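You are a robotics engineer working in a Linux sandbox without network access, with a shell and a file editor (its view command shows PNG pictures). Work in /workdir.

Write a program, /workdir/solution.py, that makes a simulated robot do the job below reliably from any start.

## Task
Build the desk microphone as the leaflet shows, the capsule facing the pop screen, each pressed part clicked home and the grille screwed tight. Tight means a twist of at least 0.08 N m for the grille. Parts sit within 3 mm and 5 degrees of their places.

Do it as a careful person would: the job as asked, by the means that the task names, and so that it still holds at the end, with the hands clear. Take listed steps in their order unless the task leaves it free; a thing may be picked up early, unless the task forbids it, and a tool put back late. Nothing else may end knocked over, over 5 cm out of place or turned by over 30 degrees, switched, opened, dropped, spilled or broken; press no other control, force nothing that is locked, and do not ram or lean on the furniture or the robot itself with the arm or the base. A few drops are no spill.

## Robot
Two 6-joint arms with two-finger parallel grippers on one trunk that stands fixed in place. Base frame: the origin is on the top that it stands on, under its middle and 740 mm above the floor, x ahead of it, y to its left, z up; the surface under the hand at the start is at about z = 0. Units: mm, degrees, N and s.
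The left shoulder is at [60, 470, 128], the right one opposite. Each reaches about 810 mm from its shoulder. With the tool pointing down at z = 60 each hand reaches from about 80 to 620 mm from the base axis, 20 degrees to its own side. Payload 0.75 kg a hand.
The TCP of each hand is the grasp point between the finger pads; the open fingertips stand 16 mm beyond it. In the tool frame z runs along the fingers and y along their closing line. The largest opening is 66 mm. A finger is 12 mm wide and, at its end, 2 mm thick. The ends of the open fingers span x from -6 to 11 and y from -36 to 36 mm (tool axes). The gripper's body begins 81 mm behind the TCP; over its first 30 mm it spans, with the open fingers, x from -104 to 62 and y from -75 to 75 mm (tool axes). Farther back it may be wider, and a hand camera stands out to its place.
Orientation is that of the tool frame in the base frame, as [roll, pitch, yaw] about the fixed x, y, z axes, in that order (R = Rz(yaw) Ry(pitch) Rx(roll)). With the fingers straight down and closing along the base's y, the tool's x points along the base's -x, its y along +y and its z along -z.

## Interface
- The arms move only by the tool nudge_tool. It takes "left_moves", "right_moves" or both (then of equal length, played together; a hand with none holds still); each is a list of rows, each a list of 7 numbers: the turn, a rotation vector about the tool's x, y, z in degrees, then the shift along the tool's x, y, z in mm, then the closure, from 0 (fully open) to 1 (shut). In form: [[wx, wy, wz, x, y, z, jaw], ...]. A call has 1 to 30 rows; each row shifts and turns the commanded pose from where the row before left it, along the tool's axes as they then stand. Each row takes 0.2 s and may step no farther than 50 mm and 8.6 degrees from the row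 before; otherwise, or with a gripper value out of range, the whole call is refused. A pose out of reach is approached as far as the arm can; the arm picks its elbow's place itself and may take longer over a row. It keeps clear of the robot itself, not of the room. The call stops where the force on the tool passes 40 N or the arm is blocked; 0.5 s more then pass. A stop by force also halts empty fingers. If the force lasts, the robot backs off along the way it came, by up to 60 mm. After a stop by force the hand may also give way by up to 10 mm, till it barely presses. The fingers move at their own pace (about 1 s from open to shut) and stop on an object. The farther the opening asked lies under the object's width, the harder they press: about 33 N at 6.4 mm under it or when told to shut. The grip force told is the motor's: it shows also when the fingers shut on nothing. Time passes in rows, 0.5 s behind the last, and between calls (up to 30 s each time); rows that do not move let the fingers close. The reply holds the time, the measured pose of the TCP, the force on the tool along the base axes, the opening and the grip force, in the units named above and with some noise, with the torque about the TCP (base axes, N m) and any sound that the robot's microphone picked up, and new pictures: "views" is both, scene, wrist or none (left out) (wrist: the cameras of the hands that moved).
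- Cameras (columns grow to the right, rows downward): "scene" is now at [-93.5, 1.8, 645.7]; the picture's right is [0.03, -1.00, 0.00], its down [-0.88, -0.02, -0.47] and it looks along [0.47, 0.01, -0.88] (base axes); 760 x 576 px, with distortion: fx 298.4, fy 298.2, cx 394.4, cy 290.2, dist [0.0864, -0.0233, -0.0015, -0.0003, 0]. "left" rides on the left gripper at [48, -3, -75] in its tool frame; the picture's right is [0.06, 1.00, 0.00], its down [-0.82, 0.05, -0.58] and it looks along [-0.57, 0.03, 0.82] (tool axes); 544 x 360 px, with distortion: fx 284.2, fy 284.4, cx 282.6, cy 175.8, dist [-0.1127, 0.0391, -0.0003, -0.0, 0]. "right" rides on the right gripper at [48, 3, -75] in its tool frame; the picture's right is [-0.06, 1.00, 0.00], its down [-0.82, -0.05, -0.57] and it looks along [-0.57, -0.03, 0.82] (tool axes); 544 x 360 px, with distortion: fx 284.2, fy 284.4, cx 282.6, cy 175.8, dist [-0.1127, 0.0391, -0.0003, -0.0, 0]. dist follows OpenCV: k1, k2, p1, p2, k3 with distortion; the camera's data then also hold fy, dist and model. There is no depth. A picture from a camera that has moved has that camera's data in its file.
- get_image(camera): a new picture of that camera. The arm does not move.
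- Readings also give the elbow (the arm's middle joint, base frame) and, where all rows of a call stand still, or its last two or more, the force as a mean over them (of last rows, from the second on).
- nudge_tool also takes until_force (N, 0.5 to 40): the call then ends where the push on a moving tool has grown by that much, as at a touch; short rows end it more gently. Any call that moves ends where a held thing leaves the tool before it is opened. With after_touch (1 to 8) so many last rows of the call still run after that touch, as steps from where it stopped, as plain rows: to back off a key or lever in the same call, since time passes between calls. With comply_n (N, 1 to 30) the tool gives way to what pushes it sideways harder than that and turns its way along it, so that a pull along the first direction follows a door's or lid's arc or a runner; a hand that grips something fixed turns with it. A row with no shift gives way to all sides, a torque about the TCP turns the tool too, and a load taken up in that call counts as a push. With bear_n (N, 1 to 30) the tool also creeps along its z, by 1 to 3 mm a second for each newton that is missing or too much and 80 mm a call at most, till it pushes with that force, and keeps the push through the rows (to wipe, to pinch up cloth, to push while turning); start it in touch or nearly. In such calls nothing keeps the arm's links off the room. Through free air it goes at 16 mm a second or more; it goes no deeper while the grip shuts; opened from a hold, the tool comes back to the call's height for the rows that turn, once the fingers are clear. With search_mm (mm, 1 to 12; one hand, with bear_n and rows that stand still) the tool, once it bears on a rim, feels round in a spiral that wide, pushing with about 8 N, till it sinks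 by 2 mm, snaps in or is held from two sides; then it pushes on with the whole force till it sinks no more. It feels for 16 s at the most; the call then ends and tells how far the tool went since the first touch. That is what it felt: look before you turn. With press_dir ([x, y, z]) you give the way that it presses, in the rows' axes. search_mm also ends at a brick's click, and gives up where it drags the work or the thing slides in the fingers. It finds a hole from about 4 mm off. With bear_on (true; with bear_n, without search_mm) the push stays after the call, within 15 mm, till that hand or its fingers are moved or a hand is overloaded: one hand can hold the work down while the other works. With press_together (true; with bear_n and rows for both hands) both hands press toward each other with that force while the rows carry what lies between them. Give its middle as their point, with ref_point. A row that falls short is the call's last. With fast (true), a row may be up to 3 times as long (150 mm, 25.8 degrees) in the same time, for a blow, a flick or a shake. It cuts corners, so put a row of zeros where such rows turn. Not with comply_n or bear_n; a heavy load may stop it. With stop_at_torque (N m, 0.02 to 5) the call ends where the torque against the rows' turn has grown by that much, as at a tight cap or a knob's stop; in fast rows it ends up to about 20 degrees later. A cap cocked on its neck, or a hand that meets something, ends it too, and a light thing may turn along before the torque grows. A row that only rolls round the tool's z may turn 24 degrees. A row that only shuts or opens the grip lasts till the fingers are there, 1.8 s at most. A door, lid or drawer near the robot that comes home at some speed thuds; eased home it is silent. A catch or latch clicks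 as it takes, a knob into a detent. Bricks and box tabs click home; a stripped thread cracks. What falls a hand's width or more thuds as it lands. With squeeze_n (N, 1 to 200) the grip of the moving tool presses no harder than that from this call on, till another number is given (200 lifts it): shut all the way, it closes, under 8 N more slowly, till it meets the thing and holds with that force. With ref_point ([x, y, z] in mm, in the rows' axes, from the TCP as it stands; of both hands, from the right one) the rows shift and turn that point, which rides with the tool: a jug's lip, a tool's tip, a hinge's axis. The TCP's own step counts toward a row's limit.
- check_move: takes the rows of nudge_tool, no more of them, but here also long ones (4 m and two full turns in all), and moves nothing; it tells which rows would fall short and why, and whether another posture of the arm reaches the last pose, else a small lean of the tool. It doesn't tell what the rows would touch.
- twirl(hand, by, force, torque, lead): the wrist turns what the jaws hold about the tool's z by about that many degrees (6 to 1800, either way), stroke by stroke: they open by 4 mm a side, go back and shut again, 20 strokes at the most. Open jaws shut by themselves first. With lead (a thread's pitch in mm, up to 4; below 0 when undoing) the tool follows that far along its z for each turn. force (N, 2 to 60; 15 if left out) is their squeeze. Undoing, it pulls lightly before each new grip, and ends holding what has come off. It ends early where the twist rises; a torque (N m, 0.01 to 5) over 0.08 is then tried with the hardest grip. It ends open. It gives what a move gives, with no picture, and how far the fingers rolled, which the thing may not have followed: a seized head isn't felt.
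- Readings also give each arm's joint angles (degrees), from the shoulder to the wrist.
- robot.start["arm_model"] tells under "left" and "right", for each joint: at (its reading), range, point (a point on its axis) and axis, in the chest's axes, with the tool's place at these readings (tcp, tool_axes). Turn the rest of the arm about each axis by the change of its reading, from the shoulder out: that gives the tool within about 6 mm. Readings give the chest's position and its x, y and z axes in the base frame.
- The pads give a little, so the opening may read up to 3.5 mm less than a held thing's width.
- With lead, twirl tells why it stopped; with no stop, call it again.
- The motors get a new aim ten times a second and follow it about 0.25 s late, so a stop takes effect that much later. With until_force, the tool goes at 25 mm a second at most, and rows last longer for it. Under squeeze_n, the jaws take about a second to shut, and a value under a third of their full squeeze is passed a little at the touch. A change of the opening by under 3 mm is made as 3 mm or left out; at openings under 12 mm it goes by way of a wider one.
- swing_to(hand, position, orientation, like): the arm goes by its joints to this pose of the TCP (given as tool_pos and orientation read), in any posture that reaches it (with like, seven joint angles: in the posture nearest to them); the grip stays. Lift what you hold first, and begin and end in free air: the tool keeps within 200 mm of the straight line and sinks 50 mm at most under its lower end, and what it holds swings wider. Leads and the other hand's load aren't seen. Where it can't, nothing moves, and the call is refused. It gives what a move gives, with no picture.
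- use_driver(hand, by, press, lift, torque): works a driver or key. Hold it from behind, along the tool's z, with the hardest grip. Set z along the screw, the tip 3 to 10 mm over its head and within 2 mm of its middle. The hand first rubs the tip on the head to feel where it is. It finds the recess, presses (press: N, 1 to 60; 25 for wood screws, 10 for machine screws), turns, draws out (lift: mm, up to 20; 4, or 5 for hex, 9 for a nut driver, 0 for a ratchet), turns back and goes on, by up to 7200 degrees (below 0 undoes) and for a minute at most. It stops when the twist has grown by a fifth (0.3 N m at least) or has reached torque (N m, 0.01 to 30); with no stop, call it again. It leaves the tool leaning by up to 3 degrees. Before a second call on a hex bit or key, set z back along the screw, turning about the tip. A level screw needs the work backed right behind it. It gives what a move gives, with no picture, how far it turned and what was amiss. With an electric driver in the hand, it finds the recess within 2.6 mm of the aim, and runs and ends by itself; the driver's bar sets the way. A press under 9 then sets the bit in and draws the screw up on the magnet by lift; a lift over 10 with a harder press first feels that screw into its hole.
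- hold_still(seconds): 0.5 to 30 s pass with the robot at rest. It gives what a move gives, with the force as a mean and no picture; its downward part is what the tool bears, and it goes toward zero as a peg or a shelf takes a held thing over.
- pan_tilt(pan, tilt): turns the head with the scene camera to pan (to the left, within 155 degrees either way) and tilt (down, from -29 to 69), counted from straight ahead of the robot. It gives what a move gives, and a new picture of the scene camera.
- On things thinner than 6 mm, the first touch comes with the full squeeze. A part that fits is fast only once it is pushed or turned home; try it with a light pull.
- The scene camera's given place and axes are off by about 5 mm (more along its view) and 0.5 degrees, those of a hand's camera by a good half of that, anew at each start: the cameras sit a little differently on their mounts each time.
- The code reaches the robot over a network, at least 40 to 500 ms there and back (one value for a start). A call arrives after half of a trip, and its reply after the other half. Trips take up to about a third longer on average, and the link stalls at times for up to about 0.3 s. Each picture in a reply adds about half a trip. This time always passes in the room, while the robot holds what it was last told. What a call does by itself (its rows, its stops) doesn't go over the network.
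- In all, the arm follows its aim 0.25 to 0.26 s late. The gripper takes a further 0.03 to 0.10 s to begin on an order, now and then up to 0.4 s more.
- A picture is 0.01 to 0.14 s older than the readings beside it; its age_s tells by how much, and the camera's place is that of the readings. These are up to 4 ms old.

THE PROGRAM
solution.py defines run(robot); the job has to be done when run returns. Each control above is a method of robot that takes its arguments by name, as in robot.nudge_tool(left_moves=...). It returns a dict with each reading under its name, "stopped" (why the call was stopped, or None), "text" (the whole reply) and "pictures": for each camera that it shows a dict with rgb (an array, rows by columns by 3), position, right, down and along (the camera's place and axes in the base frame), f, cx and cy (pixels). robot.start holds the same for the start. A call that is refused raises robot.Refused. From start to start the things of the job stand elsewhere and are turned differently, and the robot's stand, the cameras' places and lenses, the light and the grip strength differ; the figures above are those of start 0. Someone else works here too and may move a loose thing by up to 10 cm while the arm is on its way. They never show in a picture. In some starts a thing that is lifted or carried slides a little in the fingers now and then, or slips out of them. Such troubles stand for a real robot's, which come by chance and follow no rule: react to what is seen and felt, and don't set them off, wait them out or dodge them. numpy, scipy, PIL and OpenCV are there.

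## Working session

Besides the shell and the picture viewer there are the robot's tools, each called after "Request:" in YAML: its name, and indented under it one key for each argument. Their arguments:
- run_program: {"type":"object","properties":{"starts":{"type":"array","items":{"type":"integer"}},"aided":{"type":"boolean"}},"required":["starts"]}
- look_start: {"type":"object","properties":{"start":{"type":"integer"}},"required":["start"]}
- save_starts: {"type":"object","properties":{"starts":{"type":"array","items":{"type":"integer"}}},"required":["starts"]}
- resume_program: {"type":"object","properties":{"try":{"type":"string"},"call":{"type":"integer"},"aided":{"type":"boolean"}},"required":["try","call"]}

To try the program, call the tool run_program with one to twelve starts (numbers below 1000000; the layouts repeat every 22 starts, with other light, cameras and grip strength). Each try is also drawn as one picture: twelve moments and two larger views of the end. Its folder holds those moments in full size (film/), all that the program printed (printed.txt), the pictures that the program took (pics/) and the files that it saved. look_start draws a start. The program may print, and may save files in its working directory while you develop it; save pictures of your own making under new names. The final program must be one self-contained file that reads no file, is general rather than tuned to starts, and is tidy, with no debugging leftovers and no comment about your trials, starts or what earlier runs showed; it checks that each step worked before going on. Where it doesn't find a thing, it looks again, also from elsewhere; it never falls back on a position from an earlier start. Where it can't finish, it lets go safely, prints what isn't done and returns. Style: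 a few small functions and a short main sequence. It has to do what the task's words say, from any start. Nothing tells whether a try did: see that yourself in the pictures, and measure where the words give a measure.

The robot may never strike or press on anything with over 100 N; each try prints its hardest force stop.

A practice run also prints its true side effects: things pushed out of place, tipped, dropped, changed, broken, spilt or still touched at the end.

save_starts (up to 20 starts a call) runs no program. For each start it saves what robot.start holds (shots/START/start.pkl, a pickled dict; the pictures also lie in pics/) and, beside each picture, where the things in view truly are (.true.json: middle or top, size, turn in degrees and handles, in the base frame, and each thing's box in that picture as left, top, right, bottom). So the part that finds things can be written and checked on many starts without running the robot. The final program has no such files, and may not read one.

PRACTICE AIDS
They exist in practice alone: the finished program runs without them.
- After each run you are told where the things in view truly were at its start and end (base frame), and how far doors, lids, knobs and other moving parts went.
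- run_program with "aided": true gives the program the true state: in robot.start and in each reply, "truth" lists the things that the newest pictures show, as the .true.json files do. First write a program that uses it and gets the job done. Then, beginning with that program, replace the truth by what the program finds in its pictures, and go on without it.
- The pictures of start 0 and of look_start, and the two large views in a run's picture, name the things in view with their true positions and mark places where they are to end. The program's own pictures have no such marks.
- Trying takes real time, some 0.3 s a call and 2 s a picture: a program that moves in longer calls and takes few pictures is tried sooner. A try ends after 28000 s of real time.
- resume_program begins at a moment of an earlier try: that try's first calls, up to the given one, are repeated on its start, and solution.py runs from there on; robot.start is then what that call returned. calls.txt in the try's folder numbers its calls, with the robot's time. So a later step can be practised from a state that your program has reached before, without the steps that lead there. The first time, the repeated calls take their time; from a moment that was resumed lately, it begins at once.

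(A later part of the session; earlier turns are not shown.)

```bash
cd /workdir && cat src/90_main.py src/80_plans.py
```

```text
# ---------------------------------------------------------------- the job

def calibrate(bench, arm):
    """Learns the errors of an arm's readings by looking at the foot from three sides."""
    foot, seen = bench.foot, 0
    while seen < 3:
        if len(foot.views) > 7 or not approach(bench, [arm], foot.middle(), 240 if seen else 300, foot, 45):
            raise Trouble(f'the {arm.side} hand does not see the foot')
        if bench.look(arm, foot, needed=0.36):
            seen += 1
        else:
            survey(bench)
    foot.views = ()


def get_ready(bench):
    """Parks the arms, calibrates them and finds all the things."""
    for arm in bench.arms:
        arm.find_mount()
        arm.follow([arm.joints - [0, 12, 0, 0, 0, 0], drawn_in(arm.joints), PARKED])
    survey(bench)
    if bench.foot not in bench.standing:
        raise Trouble('the foot is nowhere to be seen')
    for arm in bench.arms:
        calibrate(bench, arm)
    bench.standing = [bench.foot]
    survey(bench)
    sweep(bench, bench.parts)


def advance(bench, part):
    """Takes a part one carry further; tells whether it is now fast on its seat."""
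    locate(bench, part)
    if not (part.home or bench.seated(part)):
        way = plan(bench, part)
        if not way.arm.load:
            pick(bench, part, way)
        (fit_on if way.tip is None else set_down)(bench, part, way)
    if bench.seated(part) and not part.home:
        if part.clicks:
            push_home(bench, part)
        if part.screws:
            screw_down(bench, part)
        return True
    return part.home


def install(bench, part):
    """Fits one part to the microphone; after a trouble it looks afresh and goes on from there."""
    for _ in range(12):
        try:
            if advance(bench, part):
                return bench.join(part)
        except (Trouble, bench.robot.Refused) as trouble:
            print(f'Trying again: {trouble}.')
            for arm in bench.arms:
                if arm.jaw and not arm.load:
                    arm.relax()
                    arm.grip(WIDEST)
    raise Trouble(f'the {part.name} could not be fitted')


def clear_hands(bench):
    """Lays down what a hand still holds and parks the arms."""
    arm = bench.holder()
    if arm:
        set_down(bench, arm.load, plan(bench, arm.load, handicap=np.inf))
    for arm in bench.arms:
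        bench.park(arm)


def run(robot):
    bench = Bench(robot)
    try:
        get_ready(bench)
        for part in bench.parts:
            install(bench, part)
    except (Trouble, robot.Refused) as trouble:
        print(f'Stopped: {trouble}. Not fitted:', ', '.join(part.name for part in bench.parts if part in bench.loose))
    try:
        clear_hands(bench)
    except (Trouble, robot.Refused) as trouble:
        print(f'The hands are not clear: {trouble}.')
# ---------------------------------------------------------------- choosing grasps

BACK_OFF = 45  # how far behind a grasp the hand stops to look
HOVER = 18  # how far above everything a part is brought over its seat
FINGER_FACE = np.linspace(np.linspace([-0.5, 0, 15], [9.2, 0, 15], 9), np.linspace([-15, 0, -25], [17, 0, -25], 9), 11)


def fits_hand(part, grasp):
    """Whether a part in this grasp is clear of the hand's body, and of the fingers but for where they pinch it."""
    faces = FINGER_FACE.reshape(-1, 3) + Y * (grasp.width / 2 + 0.7)
    points = apply(grasp.pose, np.vstack([HAND_BALLS[:, :3], faces, faces * [1, -1, 1]]))
    needed = np.r_[HAND_BALLS[:, 3] + 6, np.zeros(2 * len(faces))]
    return all((solid.distance(points) > needed).all() for solid in part.shape)


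def holds(bench, part, T, grasps, support=None, lift=25):
    """The ways to hold a part at T, coming from behind and going up by lift: {(arm, grasp): [(cost, tool), ...]}."""
    found = {}
    for arm, grasp in itertools.product(bench.arms, grasps):
        for tool in T @ turn(Z, part.turns) @ grasp.pose:
            if tool[2, 2] < 0.1 and np.linalg.norm(tool[:3, 3] - HAND * tool[:3, 2] - arm.shoulder) < 610:
                found.setdefault((arm, grasp.opening), []).append((grasp, tool))
    ways = {}
    for (arm, opening), options in found.items():
        tools = np.array([tool for _, tool in options])
        joints = arm.solve(np.array([tools, tools @ shift(z=-BACK_OFF), shift(z=lift) @ tools]))
        cost = arm.strain(joints).max(0) + np.where(np.ptp(joints, axis=0).max(-1) < 40, 0, np.inf)
        cost += 12 * np.maximum((tools @ arm.mount)[:, 2, 2] + 0.4, 0)  # a camera that looks up misses the table
        which = np.isfinite(cost)
        touch = bench.clearance(arm, joints[:, which], opening, skip=[part]).min(0)
        room = bench.clearance(arm, joints[:, which], opening, skip=[part], support=support, tips=20).min(0)
        cost[which] += np.where(touch > -0.5, 16 * np.maximum(1 - room / 22, 0) ** 3, np.inf)
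        for k in np.argsort(cost)[:np.isfinite(cost).sum()]:
            ways.setdefault((arm, options[k][0]), []).append((cost[k], tools[k]))
    return ways


@dataclass
class Carry:
    cost: float
    arm: Arm
    grasp: Grasp
    start: np.ndarray  # the tool's pose at the pick
    goal: np.ndarray  # and where it lets go
    tip: float = None  # how the part is to rest on the table; None: it goes to its seat


def carries(starts, goals, tip=None):
    """The ways for one hand to get from the starts to the goals, the easiest first."""
    found = []
    for arm, grasp in [key for key in starts if key in goals]:
        for (a, start), (b, goal) in itertools.product(starts[arm, grasp][:4], goals[arm, grasp][:3]):
            swing = abs(arm.solve(start) - arm.solve(goal)).max() / 200
            found.append(Carry((grasp.cost if tip is None else 0) + a + b + swing, arm, grasp, start, goal, tip))
    return sorted(found, key=lambda carry: carry.cost)


def permitted(bench, arm, tool):
    """Whether the robot lets the hand come to this pose, and a little beyond, without meeting its own body."""
    bench.park(bench.other(arm))
    around = arm.solve(np.array([shift(x, y) @ tool for x, y in ((4, 0), (0, 4), (-4, 0), (0, -4))]))
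    stops = arm.joints, drawn_in(arm.joints), drawn_in(around[0]), around[0]
    path = np.vstack([*(np.linspace(a, b, 8)[1:] for a, b in zip(stops, stops[1:])), around])
    return max(arm.barred(path), default=0) < 0.85


def first_permitted(bench, ways):
    known = {}
    for way in itertools.takewhile(lambda _: len(known) < 120, sorted(ways, key=lambda way: way.cost)):
        for tool in (way.start, way.goal):
            if (way.arm, tool.tobytes()) not in known:
                known[way.arm, tool.tobytes()] = permitted(bench, way.arm, tool)
            if not known[way.arm, tool.tobytes()]:
                break
        else:
            return way
    return None


def free_places(bench, part, tip):
    """Poses on the table, well clear of all else, where a part could be laid: the handiest first."""
    rest, solids = part.resting(tip), bench.fixed() + bench.solids([part])
    yaws = (0,) if tip in (0, 180) else range(0, 360, 30)
    spots = np.array(list(itertools.product(range(60, 361, 20), range(-320, 321, 20), [15])))
    room = np.min([solid.distance(spots) for solid in solids], 0)
    merit, places = np.minimum(room, 90) - np.linalg.norm(spots - [220, 0, 0], axis=1) / 8, []
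    while len(places) < 8 * len(yaws) and merit.max() > -np.inf:
        spot = spots[merit.argmax()]
        merit[np.linalg.norm(spots - spot, axis=1) < 70] = -np.inf
        places += [shift(*spot[:2]) @ turn(Z, yaw) @ rest for yaw in yaws]
    return [T for T in places if min(solid.distance(apply(T, part.points())).min() for solid in solids) > 15]


def relays(bench, part, tips, starts, seats):
    """The ways to lay a part on the table in the first of the tips from which its seat can be reached."""
    found = []
    for tip in tips:
        for T in free_places(bench, part, tip):
            there = holds(bench, part, T, dict.fromkeys(grasp for _, grasp in [*starts, *seats]))
            onward = carries(there, seats) if part.turn_shows(tip) else []
            for way in carries(starts, there, tip)[:4]:
                way.cost += onward[0].cost + 4 if onward else 40 + tip
                found.append(way)
        if any(way.cost < 40 for way in found):
            break
    return found


def plan(bench, part, handicap=0):
    """The next carry: straight to the seat, else to a place on the table from which the seat is easier to reach.

    The handicap counts against the straight way.
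    """
    seating, spare = ([grasp for grasp in group if fits_hand(part, grasp)] for group in (part.grasps, part.spare))
    holder = bench.holder()
    if holder:
        seating.append(Grasp(inv(holder.held), holder.width, handicap))
        starts = {(holder, seating[-1]): [(0, holder.tool())]}
    else:
        starts = holds(bench, part, part.pose(), seating + spare, bench.rack)
    seats = holds(bench, part, bench.foot.pose() @ part.seat, seating, bench.foot, part.depth + part.above + HOVER)
    straight = carries(starts, seats) if handicap < np.inf and part.turn_shows(lean(part.pose())) else []
    best = first_permitted(bench, straight)
    if best and best.cost < 9:
        return best
    best = first_permitted(bench, relays(bench, part, sorted(part.tips), starts, seats) + [best] * bool(best))
    for tip in (70, 50, 25, 0) if holder else ():  # as flat as the hand can lay it
        best = best or first_permitted(bench, relays(bench, part, [tip], starts, {}))
    if best is None:
        raise Trouble(f'no hand can take the {part.name} further')
    return best
```

```bash
cd /workdir && cat src/40_parts.py src/50_belief.py src/70_bench.py
```

```text
# ---------------------------------------------------------------- the things of the job

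PAD = np.array([3.0, 0, 9])  # the middle of the finger pads in the tool frame
TIP = np.array([4.5, 0, 12.3])  # where they take hold of something that lies flat
END = np.array([4.4, 0, 16])  # the end of the shut fingers
WIDEST, SPARE = 66, 16  # how far the fingers open, and how much wider than a part
ANY_TURN = np.arange(0, 360, 15)
HALF_TURN = np.array([0, 180])
ANY_SIDE = range(0, 180, 15)
UPRIGHT, SLANTED, FLAT = (0, 15, -15, 30, -30), (45, -45, 55, -55), (65, -65, 75, -75, 90, -90)
BEYOND = (105, -105, 120, -120)
POST, SHAFT, SOCKET = shift(35, 0), shift(-12, -32), shift(-60, 0)
PLATE = 18  # the height of the foot's plate


@dataclass(eq=False)
class Grasp:
    pose: np.ndarray  # of the tool, in the frame of the part
    width: float
    cost: float = 0

    @property
    def opening(self):
        return min(self.width + SPARE, WIDEST) if self.width else 0


def pinches(lowest, width, tilts=UPRIGHT, sides=(0,), frame=np.eye(4), cost=0, at=PAD):
    """Grasps across a part's axis whose fingertips stay above lowest."""
    return [Grasp(frame @ shift(z=lowest + 7 * np.cos(np.radians(t)) + 6.5 * abs(np.sin(np.radians(t))))
                  @ turn(Z, side) @ turn(Y, 180 + t) @ shift(*-at), width, cost + (abs(t) - abs(tilts[0])) / 25)
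            for side in sides for t in tilts]


def rim_pinches(tilts, rolls=(0,), middle=28.8, width=32):
    """Grasps across the capsule's disc, which lies flat at first, or along the whole capsule."""
    return [Grasp(shift(z=middle) @ turn(X, roll) @ turn(Y, 180 + way * t) @ shift(*-TIP), width)
            for t in tilts for roll in rolls for way in (1, -1)]


def overturned(height):
    return shift(z=height) @ turn(X, 180)


@dataclass(eq=False)
class Thing:
    """Something on the bench. Its frame has z up, as it stands in the finished microphone."""
    name: str
    shape: list
    turns: np.ndarray  # the turns about z that leave it the same
    tint: tuple  # how much lighter, redder and bluer than the table it looks, and how patchy
    tips: tuple = (0,)  # by how much it can be tipped over and rest on the table, the usual way first
    seat: np.ndarray = None  # its pose on the foot
    depth: float = 0  # how far it slides onto its seat
    above: float = 0  # how much higher it has to pass on its way there
    clicks: bool = False
    screws: bool = False
    grasps: list = ()  # for putting it in place
    spare: list = ()  # for turning it over
    squeeze: float = 200
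    play: float = 4  # how far above its seat it may stand until it is pressed or screwed home
    berth: np.ndarray = None  # its pose in the rack, if it comes there
    slot: tuple = ()  # the height and the length of the slot in its top
    grain: list = ()  # lines that its reflections run along
    rolls: tuple = ()  # by how much it may have rolled over sideways after a fall

    # what is found out about it
    home: bool = False  # whether it was heard to click or felt to be tight
    wound: float = 0  # how far it was screwed
    fitted: tuple = ()  # the solids of the parts that it bears
    laid: tuple = ()  # the tip in which it was laid down
    astray: bool = False  # whether it may have fallen, any way up
    not_at: tuple = ()  # places where it only seemed to be
    views: tuple = ()  # the tool poses from which it was looked at
    score: float = 0  # how well it showed from the head
    rest: np.ndarray = None  # its pose relative to its spot
    spot: object = None  # x, y, yaw, and how far it is raised and leans

    def pose(self):
        x, y, yaw, z, *leaning = self.spot.value
        return shift(x, y, z) @ turn(Z, yaw) @ twist([*leaning, 0, 0, 0, 0]) @ self.rest

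    def solids(self):
        return [*self.shape, *self.fitted]

    def placed(self):
        return [solid for solid in moved(self.solids(), self.pose()) if not solid.mark]

    def points(self):
        return np.vstack([apply(solid.frame, solid.corners()) for solid in self.shape])

    def middle(self):
        return apply(self.pose(), self.points()).mean(0)

    def fit(self, picture, prior, covariance, cover, tries=40):
        """As Picture.fit, with the turn taken from the slot where there is one."""
        quality, T, covariance = picture.fit(self.solids(), prior, covariance, cover, tries)
        if self.slot:
            T = T @ turn(Z, picture.slot_turn(T @ shift(z=self.slot[0]), self.slot[1], cover))
        return quality, T, covariance

    def plainness(self):
        """A key to sort by: colourful things are easier to find than grey ones, and large ones than small ones."""
        return np.abs(self.tint[:3]).sum() < 0.4, -np.ptp(self.points(), axis=0).prod()

    def turn_shows(self, tip):
        """Whether its turn about its own axis is known well enough when it is tipped over by so much."""
        return tip < 30 or 0 not in self.tips or len(self.turns) > 2

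    def resting(self, tip, axis=Y):
        """Its pose on the table, tipped over by so much, with its middle over the origin."""
        points = apply(turn(axis, tip), self.points())
        middle = (points.min(0) + points.max(0)) / 2
        return shift(-middle[0], -middle[1] * axis[0], -points[:, 2].min() * (tip != 0)) @ turn(axis, tip)

    def rests(self):
        """The ways in which it may now rest on the table."""
        if self.astray:
            return [self.resting(tip) for tip in self.tips] + [self.resting(roll, X) for roll in self.rolls]
        return [self.resting(tip) for tip in self.laid or self.tips[:self.berth is None]]


def make_foot():
    return Thing('foot', [
        Solid((180.3, 110.3), 2.2, 19, bevel=5, crease=0), Solid(12, 19, 59.7, POST, weight=0.5, base=0),
        Solid((8.1, 8.1), 59.7, 73.7, POST, base=0), Solid(10.9, 19, 20.3, SHAFT, weight=0.5),
        Solid(5.9, 20.3, 29, SHAFT, weight=0.5, base=0), Solid((18.1, 18.1), 19, 33.6, SOCKET, weight=0.7, base=0.3),
        Solid((9.2, 9.2), 33.6, 33.6, SOCKET)], np.array([0]), (-0.75, -0.05, 0.1, 0.2))


def make_rack():
    return Thing('rack', [Solid((150, 60), 0, 20)], HALF_TURN, (-0.2, 0.2, -0.25, 0.25))


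def make_leaflet():
    sheet = shift(0, -96) @ turn(X, -27)
    return Thing('leaflet', [Solid((420, 4), 0, 297, sheet, crease=0),
                             Solid((110, 68), 2, 2, sheet @ shift(140, 0, 44) @ turn(X, 90), weight=0.5)],
                 np.array([0]), (0.1, 0, 0, 0.6))


def make_parts():
    """The parts in the order of the leaflet."""
    disc, ring = shift(z=28.8) @ turn(Y, 90), shift(z=159.4) @ turn(Y, 90)
    return [
        Thing('gain knob', [Solid(22.5, 0, 17.4, crease=0), Solid(18.3, 17.4, 17.4)],
              ANY_TURN, (-0.05, 0.1, -0.3, 0.25), (0, 90, 180), SHAFT @ shift(z=20.2), depth=9, clicks=True,
              grasps=pinches(3, 23),
              spare=pinches(1.5, 23, SLANTED + FLAT) + pinches(1.5, 23, SLANTED, frame=overturned(17.4))),
        Thing('stem tube', [Solid(22, 0, 29.6, bore=13.1)],
              ANY_TURN, (-0.35, 0, 0, 0.3), (0, 90), POST @ shift(z=18), depth=56,
              grasps=pinches(10, 22), spare=pinches(9, 22, SLANTED + FLAT)),
        Thing('rubber damper', [Solid(38, 0, 12.2, bore=13.1)],
              ANY_TURN, (-0.45, 0.75, -0.1, 0.3), (0, 90), POST @ shift(z=47.3), depth=26.7, squeeze=11,
              grasps=pinches(1.5, 38), spare=pinches(1.5, 38, SLANTED + FLAT)),
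        Thing('bottom cup', [Solid(49.9, 0, 7.8), Solid(43, 7.8, 24.5, base=0.3), Solid(39.9, 26, 26),
                             Solid((2.3, 27), 24.7, 24.7, weight=2.5)],
              HALF_TURN, (-0.1, -0.03, 0.04, 0.25), (0, 101, 180), POST @ shift(z=60), depth=14, clicks=True,
              slot=(25.4, 27), grasps=pinches(10, 43, sides=ANY_SIDE),
              spare=pinches(9.5, 43, SLANTED + FLAT, ANY_SIDE) + pinches(12, 50, SLANTED, ANY_SIDE, overturned(26))),
        Thing('circuit board', [Solid((1.6, 26), 0, 62, bevel=0.2, crease=0.3),
                                Solid((11.7, 17.7), 35.7, 54, crease=0.5)],
              HALF_TURN, (-0.6, 0.4, -0.2, 0.3), (88,), POST @ shift(z=78), depth=8, clicks=True, play=3,
              berth=shift(-55, 0, 6.2),
              grasps=pinches(38, 26, UPRIGHT + SLANTED + FLAT, at=TIP) + pinches(39, 12, sides=(90,), cost=6),
              spare=pinches(38, 26, BEYOND, at=TIP)),
        Thing('brass band', [Solid(53.1, 0, 10.3, bore=44)],
              ANY_TURN, (-0.5, 0.08, -0.25, 0.25), (0, 90), POST @ shift(z=68), depth=18, above=56,
              grasps=pinches(1.5, 53), spare=pinches(1.5, 53, SLANTED + FLAT)),
        Thing('body sleeve', [Solid(49.9, 0, 63.5, bore=43.9)],
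              ANY_TURN, (-0.8, -0.6, 0.13, 0.5), (0, 90), POST @ shift(z=78), depth=8, above=56,
              grasps=pinches(38, 50), spare=pinches(26, 50, SLANTED + FLAT)),
        Thing('capsule deck', [Solid(43, 0, 6.5, weight=0.3), Solid(50.3, 6.5, 16), Solid(41.7, 16, 23.3, base=0.3),
                               Solid((4.8, 13), 23, 23, weight=5)],
              HALF_TURN, (-1.05, 0, 0.07, 0.25), (0, 90, 180), POST @ shift(z=135), depth=7, clicks=True,
              slot=(23, 15), grasps=pinches(7, 50, sides=ANY_SIDE),
              spare=pinches(4, 50, SLANTED + FLAT, ANY_SIDE) + pinches(4, 50, SLANTED, ANY_SIDE, overturned(23.3))),
        Thing('capsule', [Solid(31.8, -6.1, 6.1, disc, crease=0.5), Solid((11.9, 17.9), 7.1, 13.8, crease=0.5),
                          Solid((4.2, 12), 0, 7.1, crease=0.5), Solid(24.6, 6.1, 6.1, disc, weight=0.5),
                          Solid(24.6, 6.1, 6.1, disc @ turn(Y, 180), weight=0.5)],
              HALF_TURN, (-0.25, 0.15, -0.55, 0.3), (90,), POST @ shift(z=151.3), depth=7, clicks=True,
              rolls=(71,), grasps=rim_pinches((45, 60, 75)) + pinches(20, 12, SLANTED + FLAT, (90,), cost=1),
              spare=rim_pinches((75, 90, 105, 120), (0, 25)) + rim_pinches((75, 90, 105, 120), (90,), 22.3, 45)),
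        Thing('grille', [Solid(50, -13.2, 0, turn(X, 180), bore=42), Solid(49, 1, 65, bevel=14.5, crease=0, base=0)],
              ANY_TURN, (-0.2, 0, 0.03, 0.45), (90, 0, 180), POST @ shift(z=151), depth=10, above=38, screws=True,
              play=6.5, grain=[Wire(apply(turn(Z, ANY_TURN[::2]), [[24.5, 0, 18], [24.5, 0, 54]]))],
              grasps=pinches(24, 49, UPRIGHT + SLANTED + FLAT),
              spare=pinches(24, 49, SLANTED + FLAT, frame=overturned(65))),
        Thing('pop screen', [Solid((8, 8), 0, 14), Solid((13.8, 13.8), 14, 43.6, crease=0.4),
                             Solid(6.9, 43.6, 114, base=0), Solid(92.5, -4.5, 4.5, ring, bevel=4.5, crease=0)],
              HALF_TURN, (-0.8, -0.03, 0.1, 0.3), (91,), SOCKET @ shift(z=19.6), depth=14, above=8, clicks=True,
              berth=shift(50, 0, 6.2),
              grasps=pinches(26, 14, SLANTED + FLAT, (0, 90)) + pinches(26, 14, SLANTED + FLAT, cost=3, at=TIP)
              + [grasp for z in (47, 67, 87) for grasp in pinches(z, 7, SLANTED + FLAT, ANY_SIDE, cost=z / 20)],
              spare=pinches(26, 14, BEYOND, (90,), at=TIP) + pinches(26, 14, BEYOND, at=TIP))]


# ---------------------------------------------------------------- what is known, and how well

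class Belief:
    """One Kalman filter over the errors of the arms and the spots of the things."""

    NOISE = np.diag(np.array([0.15, 0.15, 0.1, 0.25, 0.25, 0.3]) ** 2)

    def __init__(self):
        self.mean, self.covariance = np.zeros(0), np.zeros((0, 0))

    def unknown(self, value, sigma):
        index = len(self.mean) + np.arange(len(sigma))
        self.mean = np.r_[self.mean, value]
        self.covariance = np.pad(self.covariance, (0, len(sigma)))
        self.covariance[index, index] = np.square(sigma)
        return Unknown(self, index)

    def predict(self, model, unknowns):
        """The pose that model() gives, how it depends on the unknowns, and its covariance."""
        T, J = model(), np.zeros((6, len(self.mean)))
        for k in np.concatenate([u.index for u in unknowns]):
            self.mean[k] += 0.01
            J[:, k] = between(T, model()) / 0.01
            self.mean[k] -= 0.01
        return T, J, J @ self.covariance @ J.T + self.NOISE

    def learn(self, model, unknowns, seen, covariance):
        """Takes in that the predicted pose, sharpened by a picture, has become seen."""
        before = self.mean.copy()
        for _ in range(3):
            T, J, S = self.predict(model, unknowns)
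            gain = self.covariance @ J.T @ inv(S)
            self.mean = before + gain @ (between(T, seen) + J @ (self.mean - before))
        self.covariance = self.covariance - gain @ (S - covariance) @ gain.T


class Unknown:
    def __init__(self, belief, index):
        self.belief, self.index = belief, index

    @property
    def value(self):
        return self.belief.mean[self.index]

    @property
    def sigma(self):
        return np.sqrt(self.belief.covariance[self.index, self.index])

    def reset(self, value, sigma):
        self.belief.mean[self.index] = value
        self.belief.covariance[self.index] = self.belief.covariance[:, self.index] = 0
        self.loosen(sigma)

    def loosen(self, sigma):
        self.belief.covariance[self.index, self.index] += np.square(sigma)


# ---------------------------------------------------------------- the bench

POLE = [Solid(116, 0, 14), Solid(92, 0, 82), Solid(44, 0, 700, shift(12) @ turn(Y, -15))]
BASE = [Solid(210, 0, 80), Solid(140, 80, 160)]
WALL = [Solid((3000, 300), 0, 900, shift(y=270))]  # what may stand behind the leaflet
RAISES = np.array([[0, a, b, 0, -a - b, 0] for a in (0, -5, -12, -22, -36, -50) for b in (0, -10, -25, -45, 15, 35)])
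LIFTS = np.array([shift(z=up) for up in (0, 40, 100, 200)])
RETREATS = np.array([shift(z=-back) for back in (0, 40, 100)])
STEPS = np.array(list(itertools.product(*[(-2, 0, 2)] * 3, *[(-4, 0, 4)] * 2, [0])))


def ways_out(arm, joints, gaps, climbs):
    """Postures near the given one: raised, drawn back, and in so many small steps toward wider gaps."""
    tools = LIFTS[:, None] @ arm.tool(joints) @ RETREATS
    postures = [*joints + RAISES[1:], *arm.solve(tools.reshape(-1, 4, 4)[1:])]
    for _ in range(climbs):
        options = joints + STEPS
        joints = options[(gaps(options) - 3 * arm.strain(options).clip(0, 99)).argmax()]
        postures.append(joints)
    return np.clip(postures, LOWEST + 1, HIGHEST - 1)


class Bench:
    """The two arms and all that stands between them."""

    def __init__(self, robot):
        self.robot, self.belief = robot, Belief()
        self.arms = [Arm(robot, side, self.belief) for side in ('left', 'right')]
        self.foot, self.rack, self.leaflet, self.parts = make_foot(), make_rack(), make_leaflet(), make_parts()
        self.loose = [self.foot, self.leaflet, self.rack, *sorted(self.parts, key=Thing.plainness)]
        self.standing = []  # the things whose places are known
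        for thing in self.loose:
            thing.spot = self.belief.unknown(np.zeros(6), np.zeros(6))

    def put(self, thing, rest, spot, sigma):
        """Notes that a thing stands at a spot: x, y, yaw and, unless it lies flat on the table, lift and lean."""
        thing.rest = rest
        thing.spot.reset([*spot, 0, 0, 0][:6], [*sigma, 0, 0, 0][:6])
        if thing not in self.standing:
            self.standing.append(thing)

    def place(self, thing, T, rest, sigma):
        """Notes that a thing was found at T, resting in that way."""
        spot = T @ inv(rest)
        free_turn = len(thing.turns) > 2 and abs(rest[2, 2]) > 0.9
        self.put(thing, rest, [*spot[:2, 3], heading(spot[:, 0]), spot[2, 3]], [sigma, sigma, 0 if free_turn else 4])

    def lose(self, part):
        """Notes that a part is not where it was thought to be, and may lie any way up."""
        part.astray = True
        if part in self.standing:
            self.standing.remove(part)

    def leave(self, thing, T):
        """Notes that a thing was let go at T."""
        middle = apply(T, thing.points()).mean(0)
        self.put(thing, shift(*-middle) @ T, [*middle[:2], 0, middle[2]], [1.5, 1.5, 1.5, 1.5, 2, 2])

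    def join(self, part):
        """Notes that a part is now one with the foot."""
        self.loose.remove(part)
        self.standing.remove(part)
        self.foot.fitted += tuple(moved(part.shape, part.seat))

    def seat(self, part, T):
        """Of the poses in which a part may sit on the foot, the nearest to T."""
        seats = part.seat @ turn(Z, part.turns)
        return seats[angle_between(self.foot.pose() @ seats, T).argmin()]

    def seated(self, part):
        """Whether a part stands on its seat, or so little above it as it does before it is made fast."""
        if part not in self.standing:
            return False
        miss = between(self.foot.pose() @ self.seat(part, part.pose()), part.pose())
        return np.linalg.norm(miss[:2]) < 6 and np.linalg.norm(miss[3:5]) < 4 and abs(miss[5]) < part.play + 1

    def holder(self):
        return next((arm for arm in self.arms if arm.load), None)

    def other(self, arm):
        return self.arms[arm is self.arms[0]]

    def fixed(self):
        return POLE + [solid for arm in self.arms for solid in moved(BASE, shift(*arm.shoulder[:2]))]

    def solids(self, skip=()):
        return [solid for thing in self.standing if thing not in skip for solid in thing.placed()]

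    # keeping clear

    def clearance(self, arm, joints, opening, load=np.zeros((0, 3)), skip=(), support=None, tips=0):
        """The smallest gap between the arm and the things, for each of the postures.

        The fingers count as that much farther from the table and from the support as tips says.
        """
        centres, radii = arm.balls(joints, opening, load)
        gap = centres[..., 2]
        for solid in support.placed() if support in self.standing else ():
            gap = np.minimum(gap, solid.distance(centres))
        gap = gap + tips * (radii < 12)
        wall = moved(WALL, self.leaflet.pose()) if self.leaflet in self.standing else []
        for solid in self.fixed() + wall + self.solids([*skip, support]):
            gap = np.minimum(gap, solid.distance(centres))
        return (gap - radii).min(-1)

    def apart(self, arm, joints, opening, load=np.zeros((0, 3))):
        """The smallest gap between the arm in these postures and the other one as it stands."""
        other = self.other(arm)
        (a, ra), (b, rb) = arm.balls(joints, opening, load), other.balls(other.joints, other.opening)
        return (np.linalg.norm(a[..., None, :] - b, axis=-1) - ra[:, None] - rb).min((-1, -2))

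    def route(self, arm, goal, margin=25, climbs=0):
        """A path of joint angles to the goal that keeps clear, by way of raised or drawn back postures where needed."""
        load = apply(arm.held, arm.load.points()) if arm.load else np.zeros((0, 3))
        ends = np.array([arm.joints, goal])

        def gaps(path):
            return np.minimum(self.clearance(arm, path, arm.opening, load), self.apart(arm, path, arm.opening, load))

        def clear(path):
            away = np.linalg.norm(arm.tool(path)[:, None, :3, 3] - arm.tool(ends)[:, :3, 3], axis=-1)
            return gaps(path) >= np.minimum((tight + 0.15 * away).min(1), margin)

        tight = np.minimum(gaps(ends) - 1.5, margin)
        vias = np.vstack([PARKED, *(ways_out(arm, end, gaps, climbs) for end in ends)])
        nodes = np.vstack([ends, vias[np.isfinite(arm.strain(vias)) & clear(vias)]])
        lengths, known, refusals = np.linalg.norm(nodes - nodes[:, None], axis=-1) + 5, set(), 0
        while refusals < 15:
            total, onward = dijkstra(lengths, indices=1, return_predecessors=True)
            if np.isinf(total[0]):
                break
            legs = [(0, onward[0])]
            while legs[-1][1] != 1:
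                legs.append((legs[-1][1], onward[legs[-1][1]]))
            for a, b in sorted(set(legs) - known, key=min):
                if not clear(np.linspace(nodes[a], nodes[b], int(abs(nodes[a] - nodes[b]).max() / 1.5) + 2)).all():
                    break
                known.add((a, b))
            else:
                paths = [arm.pace(nodes[a], nodes[b]) for a, b in legs]
                path = np.vstack(paths)
                barred = arm.barred(path)
                if not barred:
                    return path
                a, b = legs[np.searchsorted(np.cumsum([len(part) for part in paths]), barred[0] * len(path) - 0.5)]
                refusals += 1
            lengths[a, b] = lengths[b, a] = np.inf
        if margin > 8:
            return self.route(arm, goal, margin / 2 if climbs else margin, 20)
        raise Trouble(f'the {arm.side} arm finds no clear way')

    def park(self, arm):
        if abs(arm.joints - PARKED)[:3].max() > 15:
            arm.follow(self.route(arm, PARKED))

    def go(self, arm, target, margin=25):
        self.park(self.other(arm))
        arm.follow(self.route(arm, arm.solve(target), margin))

    # looking

    def look(self, arm, thing, picture=None, needed=SEEN):
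        """Fits a standing thing in the hand's picture and learns from it; tells whether it is there."""
        picture = picture or arm.picture()
        arm.offsets.loosen([0.03] * 6)
        unknowns = [arm.offsets, arm.flange, thing.spot]

        def model():
            return inv(arm.camera()) @ thing.pose()

        cover = moved(self.solids([thing]), inv(arm.camera()))
        cover += moved(arm.load.shape, inv(arm.mount) @ arm.held) if arm.load else []
        prior, _, covariance = self.belief.predict(model, unknowns)
        quality, seen, covariance = thing.fit(picture, prior, covariance, cover)
        if quality < needed:
            return False
        if thing.slot:  # a turn about its own axis says nothing about the arm
            thing.rest = thing.rest @ turn(Z, between(prior, seen)[2])
        self.belief.learn(model, unknowns, seen, covariance)
        return True

    def review(self, arm, part, picture=None):
        """Looks at the foot and at a part on it; tells whether both are there and the part hides what it should."""
        picture, foot = picture or arm.picture(), self.foot
        if not (self.look(arm, foot, picture) and self.look(arm, part, picture)):
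            return False
        view = inv(arm.camera())
        return picture.shows_through(foot.solids(), view @ foot.pose(), moved(part.placed(), view)) < 0.36

    def viewpoints(self, arm, point, distance, thing, margin):
        """Clear tool poses, with their costs, that show the point past the fingertips: easy and new ones first."""
        sight = turn(Y, -16)[:3, 2] * distance + arm.mount[:3, 3]
        poses = np.array([pose(point) @ turn(Z, a) @ turn(Y, 106 + slope) @ pose(-sight)
                          for a in ANY_TURN for slope in (53, 68, 83)])
        joints = arm.solve(poses)
        cost = arm.strain(joints) + abs(joints - arm.joints).max(-1) / 60
        cost += np.where(self.clearance(arm, joints, arm.opening) < margin, np.inf, 0)
        for T in thing.views if thing else ():
            cost += 4 * np.maximum(1 - angle_between(T, poses) / 80, 0)
        sights = np.linspace((poses @ arm.mount)[:, :3, 3], point, 25)
        for solid in self.fixed() + self.solids([thing]):
            cost += 3 * (solid.distance(sights).min(0) < 12)
        return [(cost[k], poses[k]) for k in np.argsort(cost) if np.isfinite(cost[k])]
```

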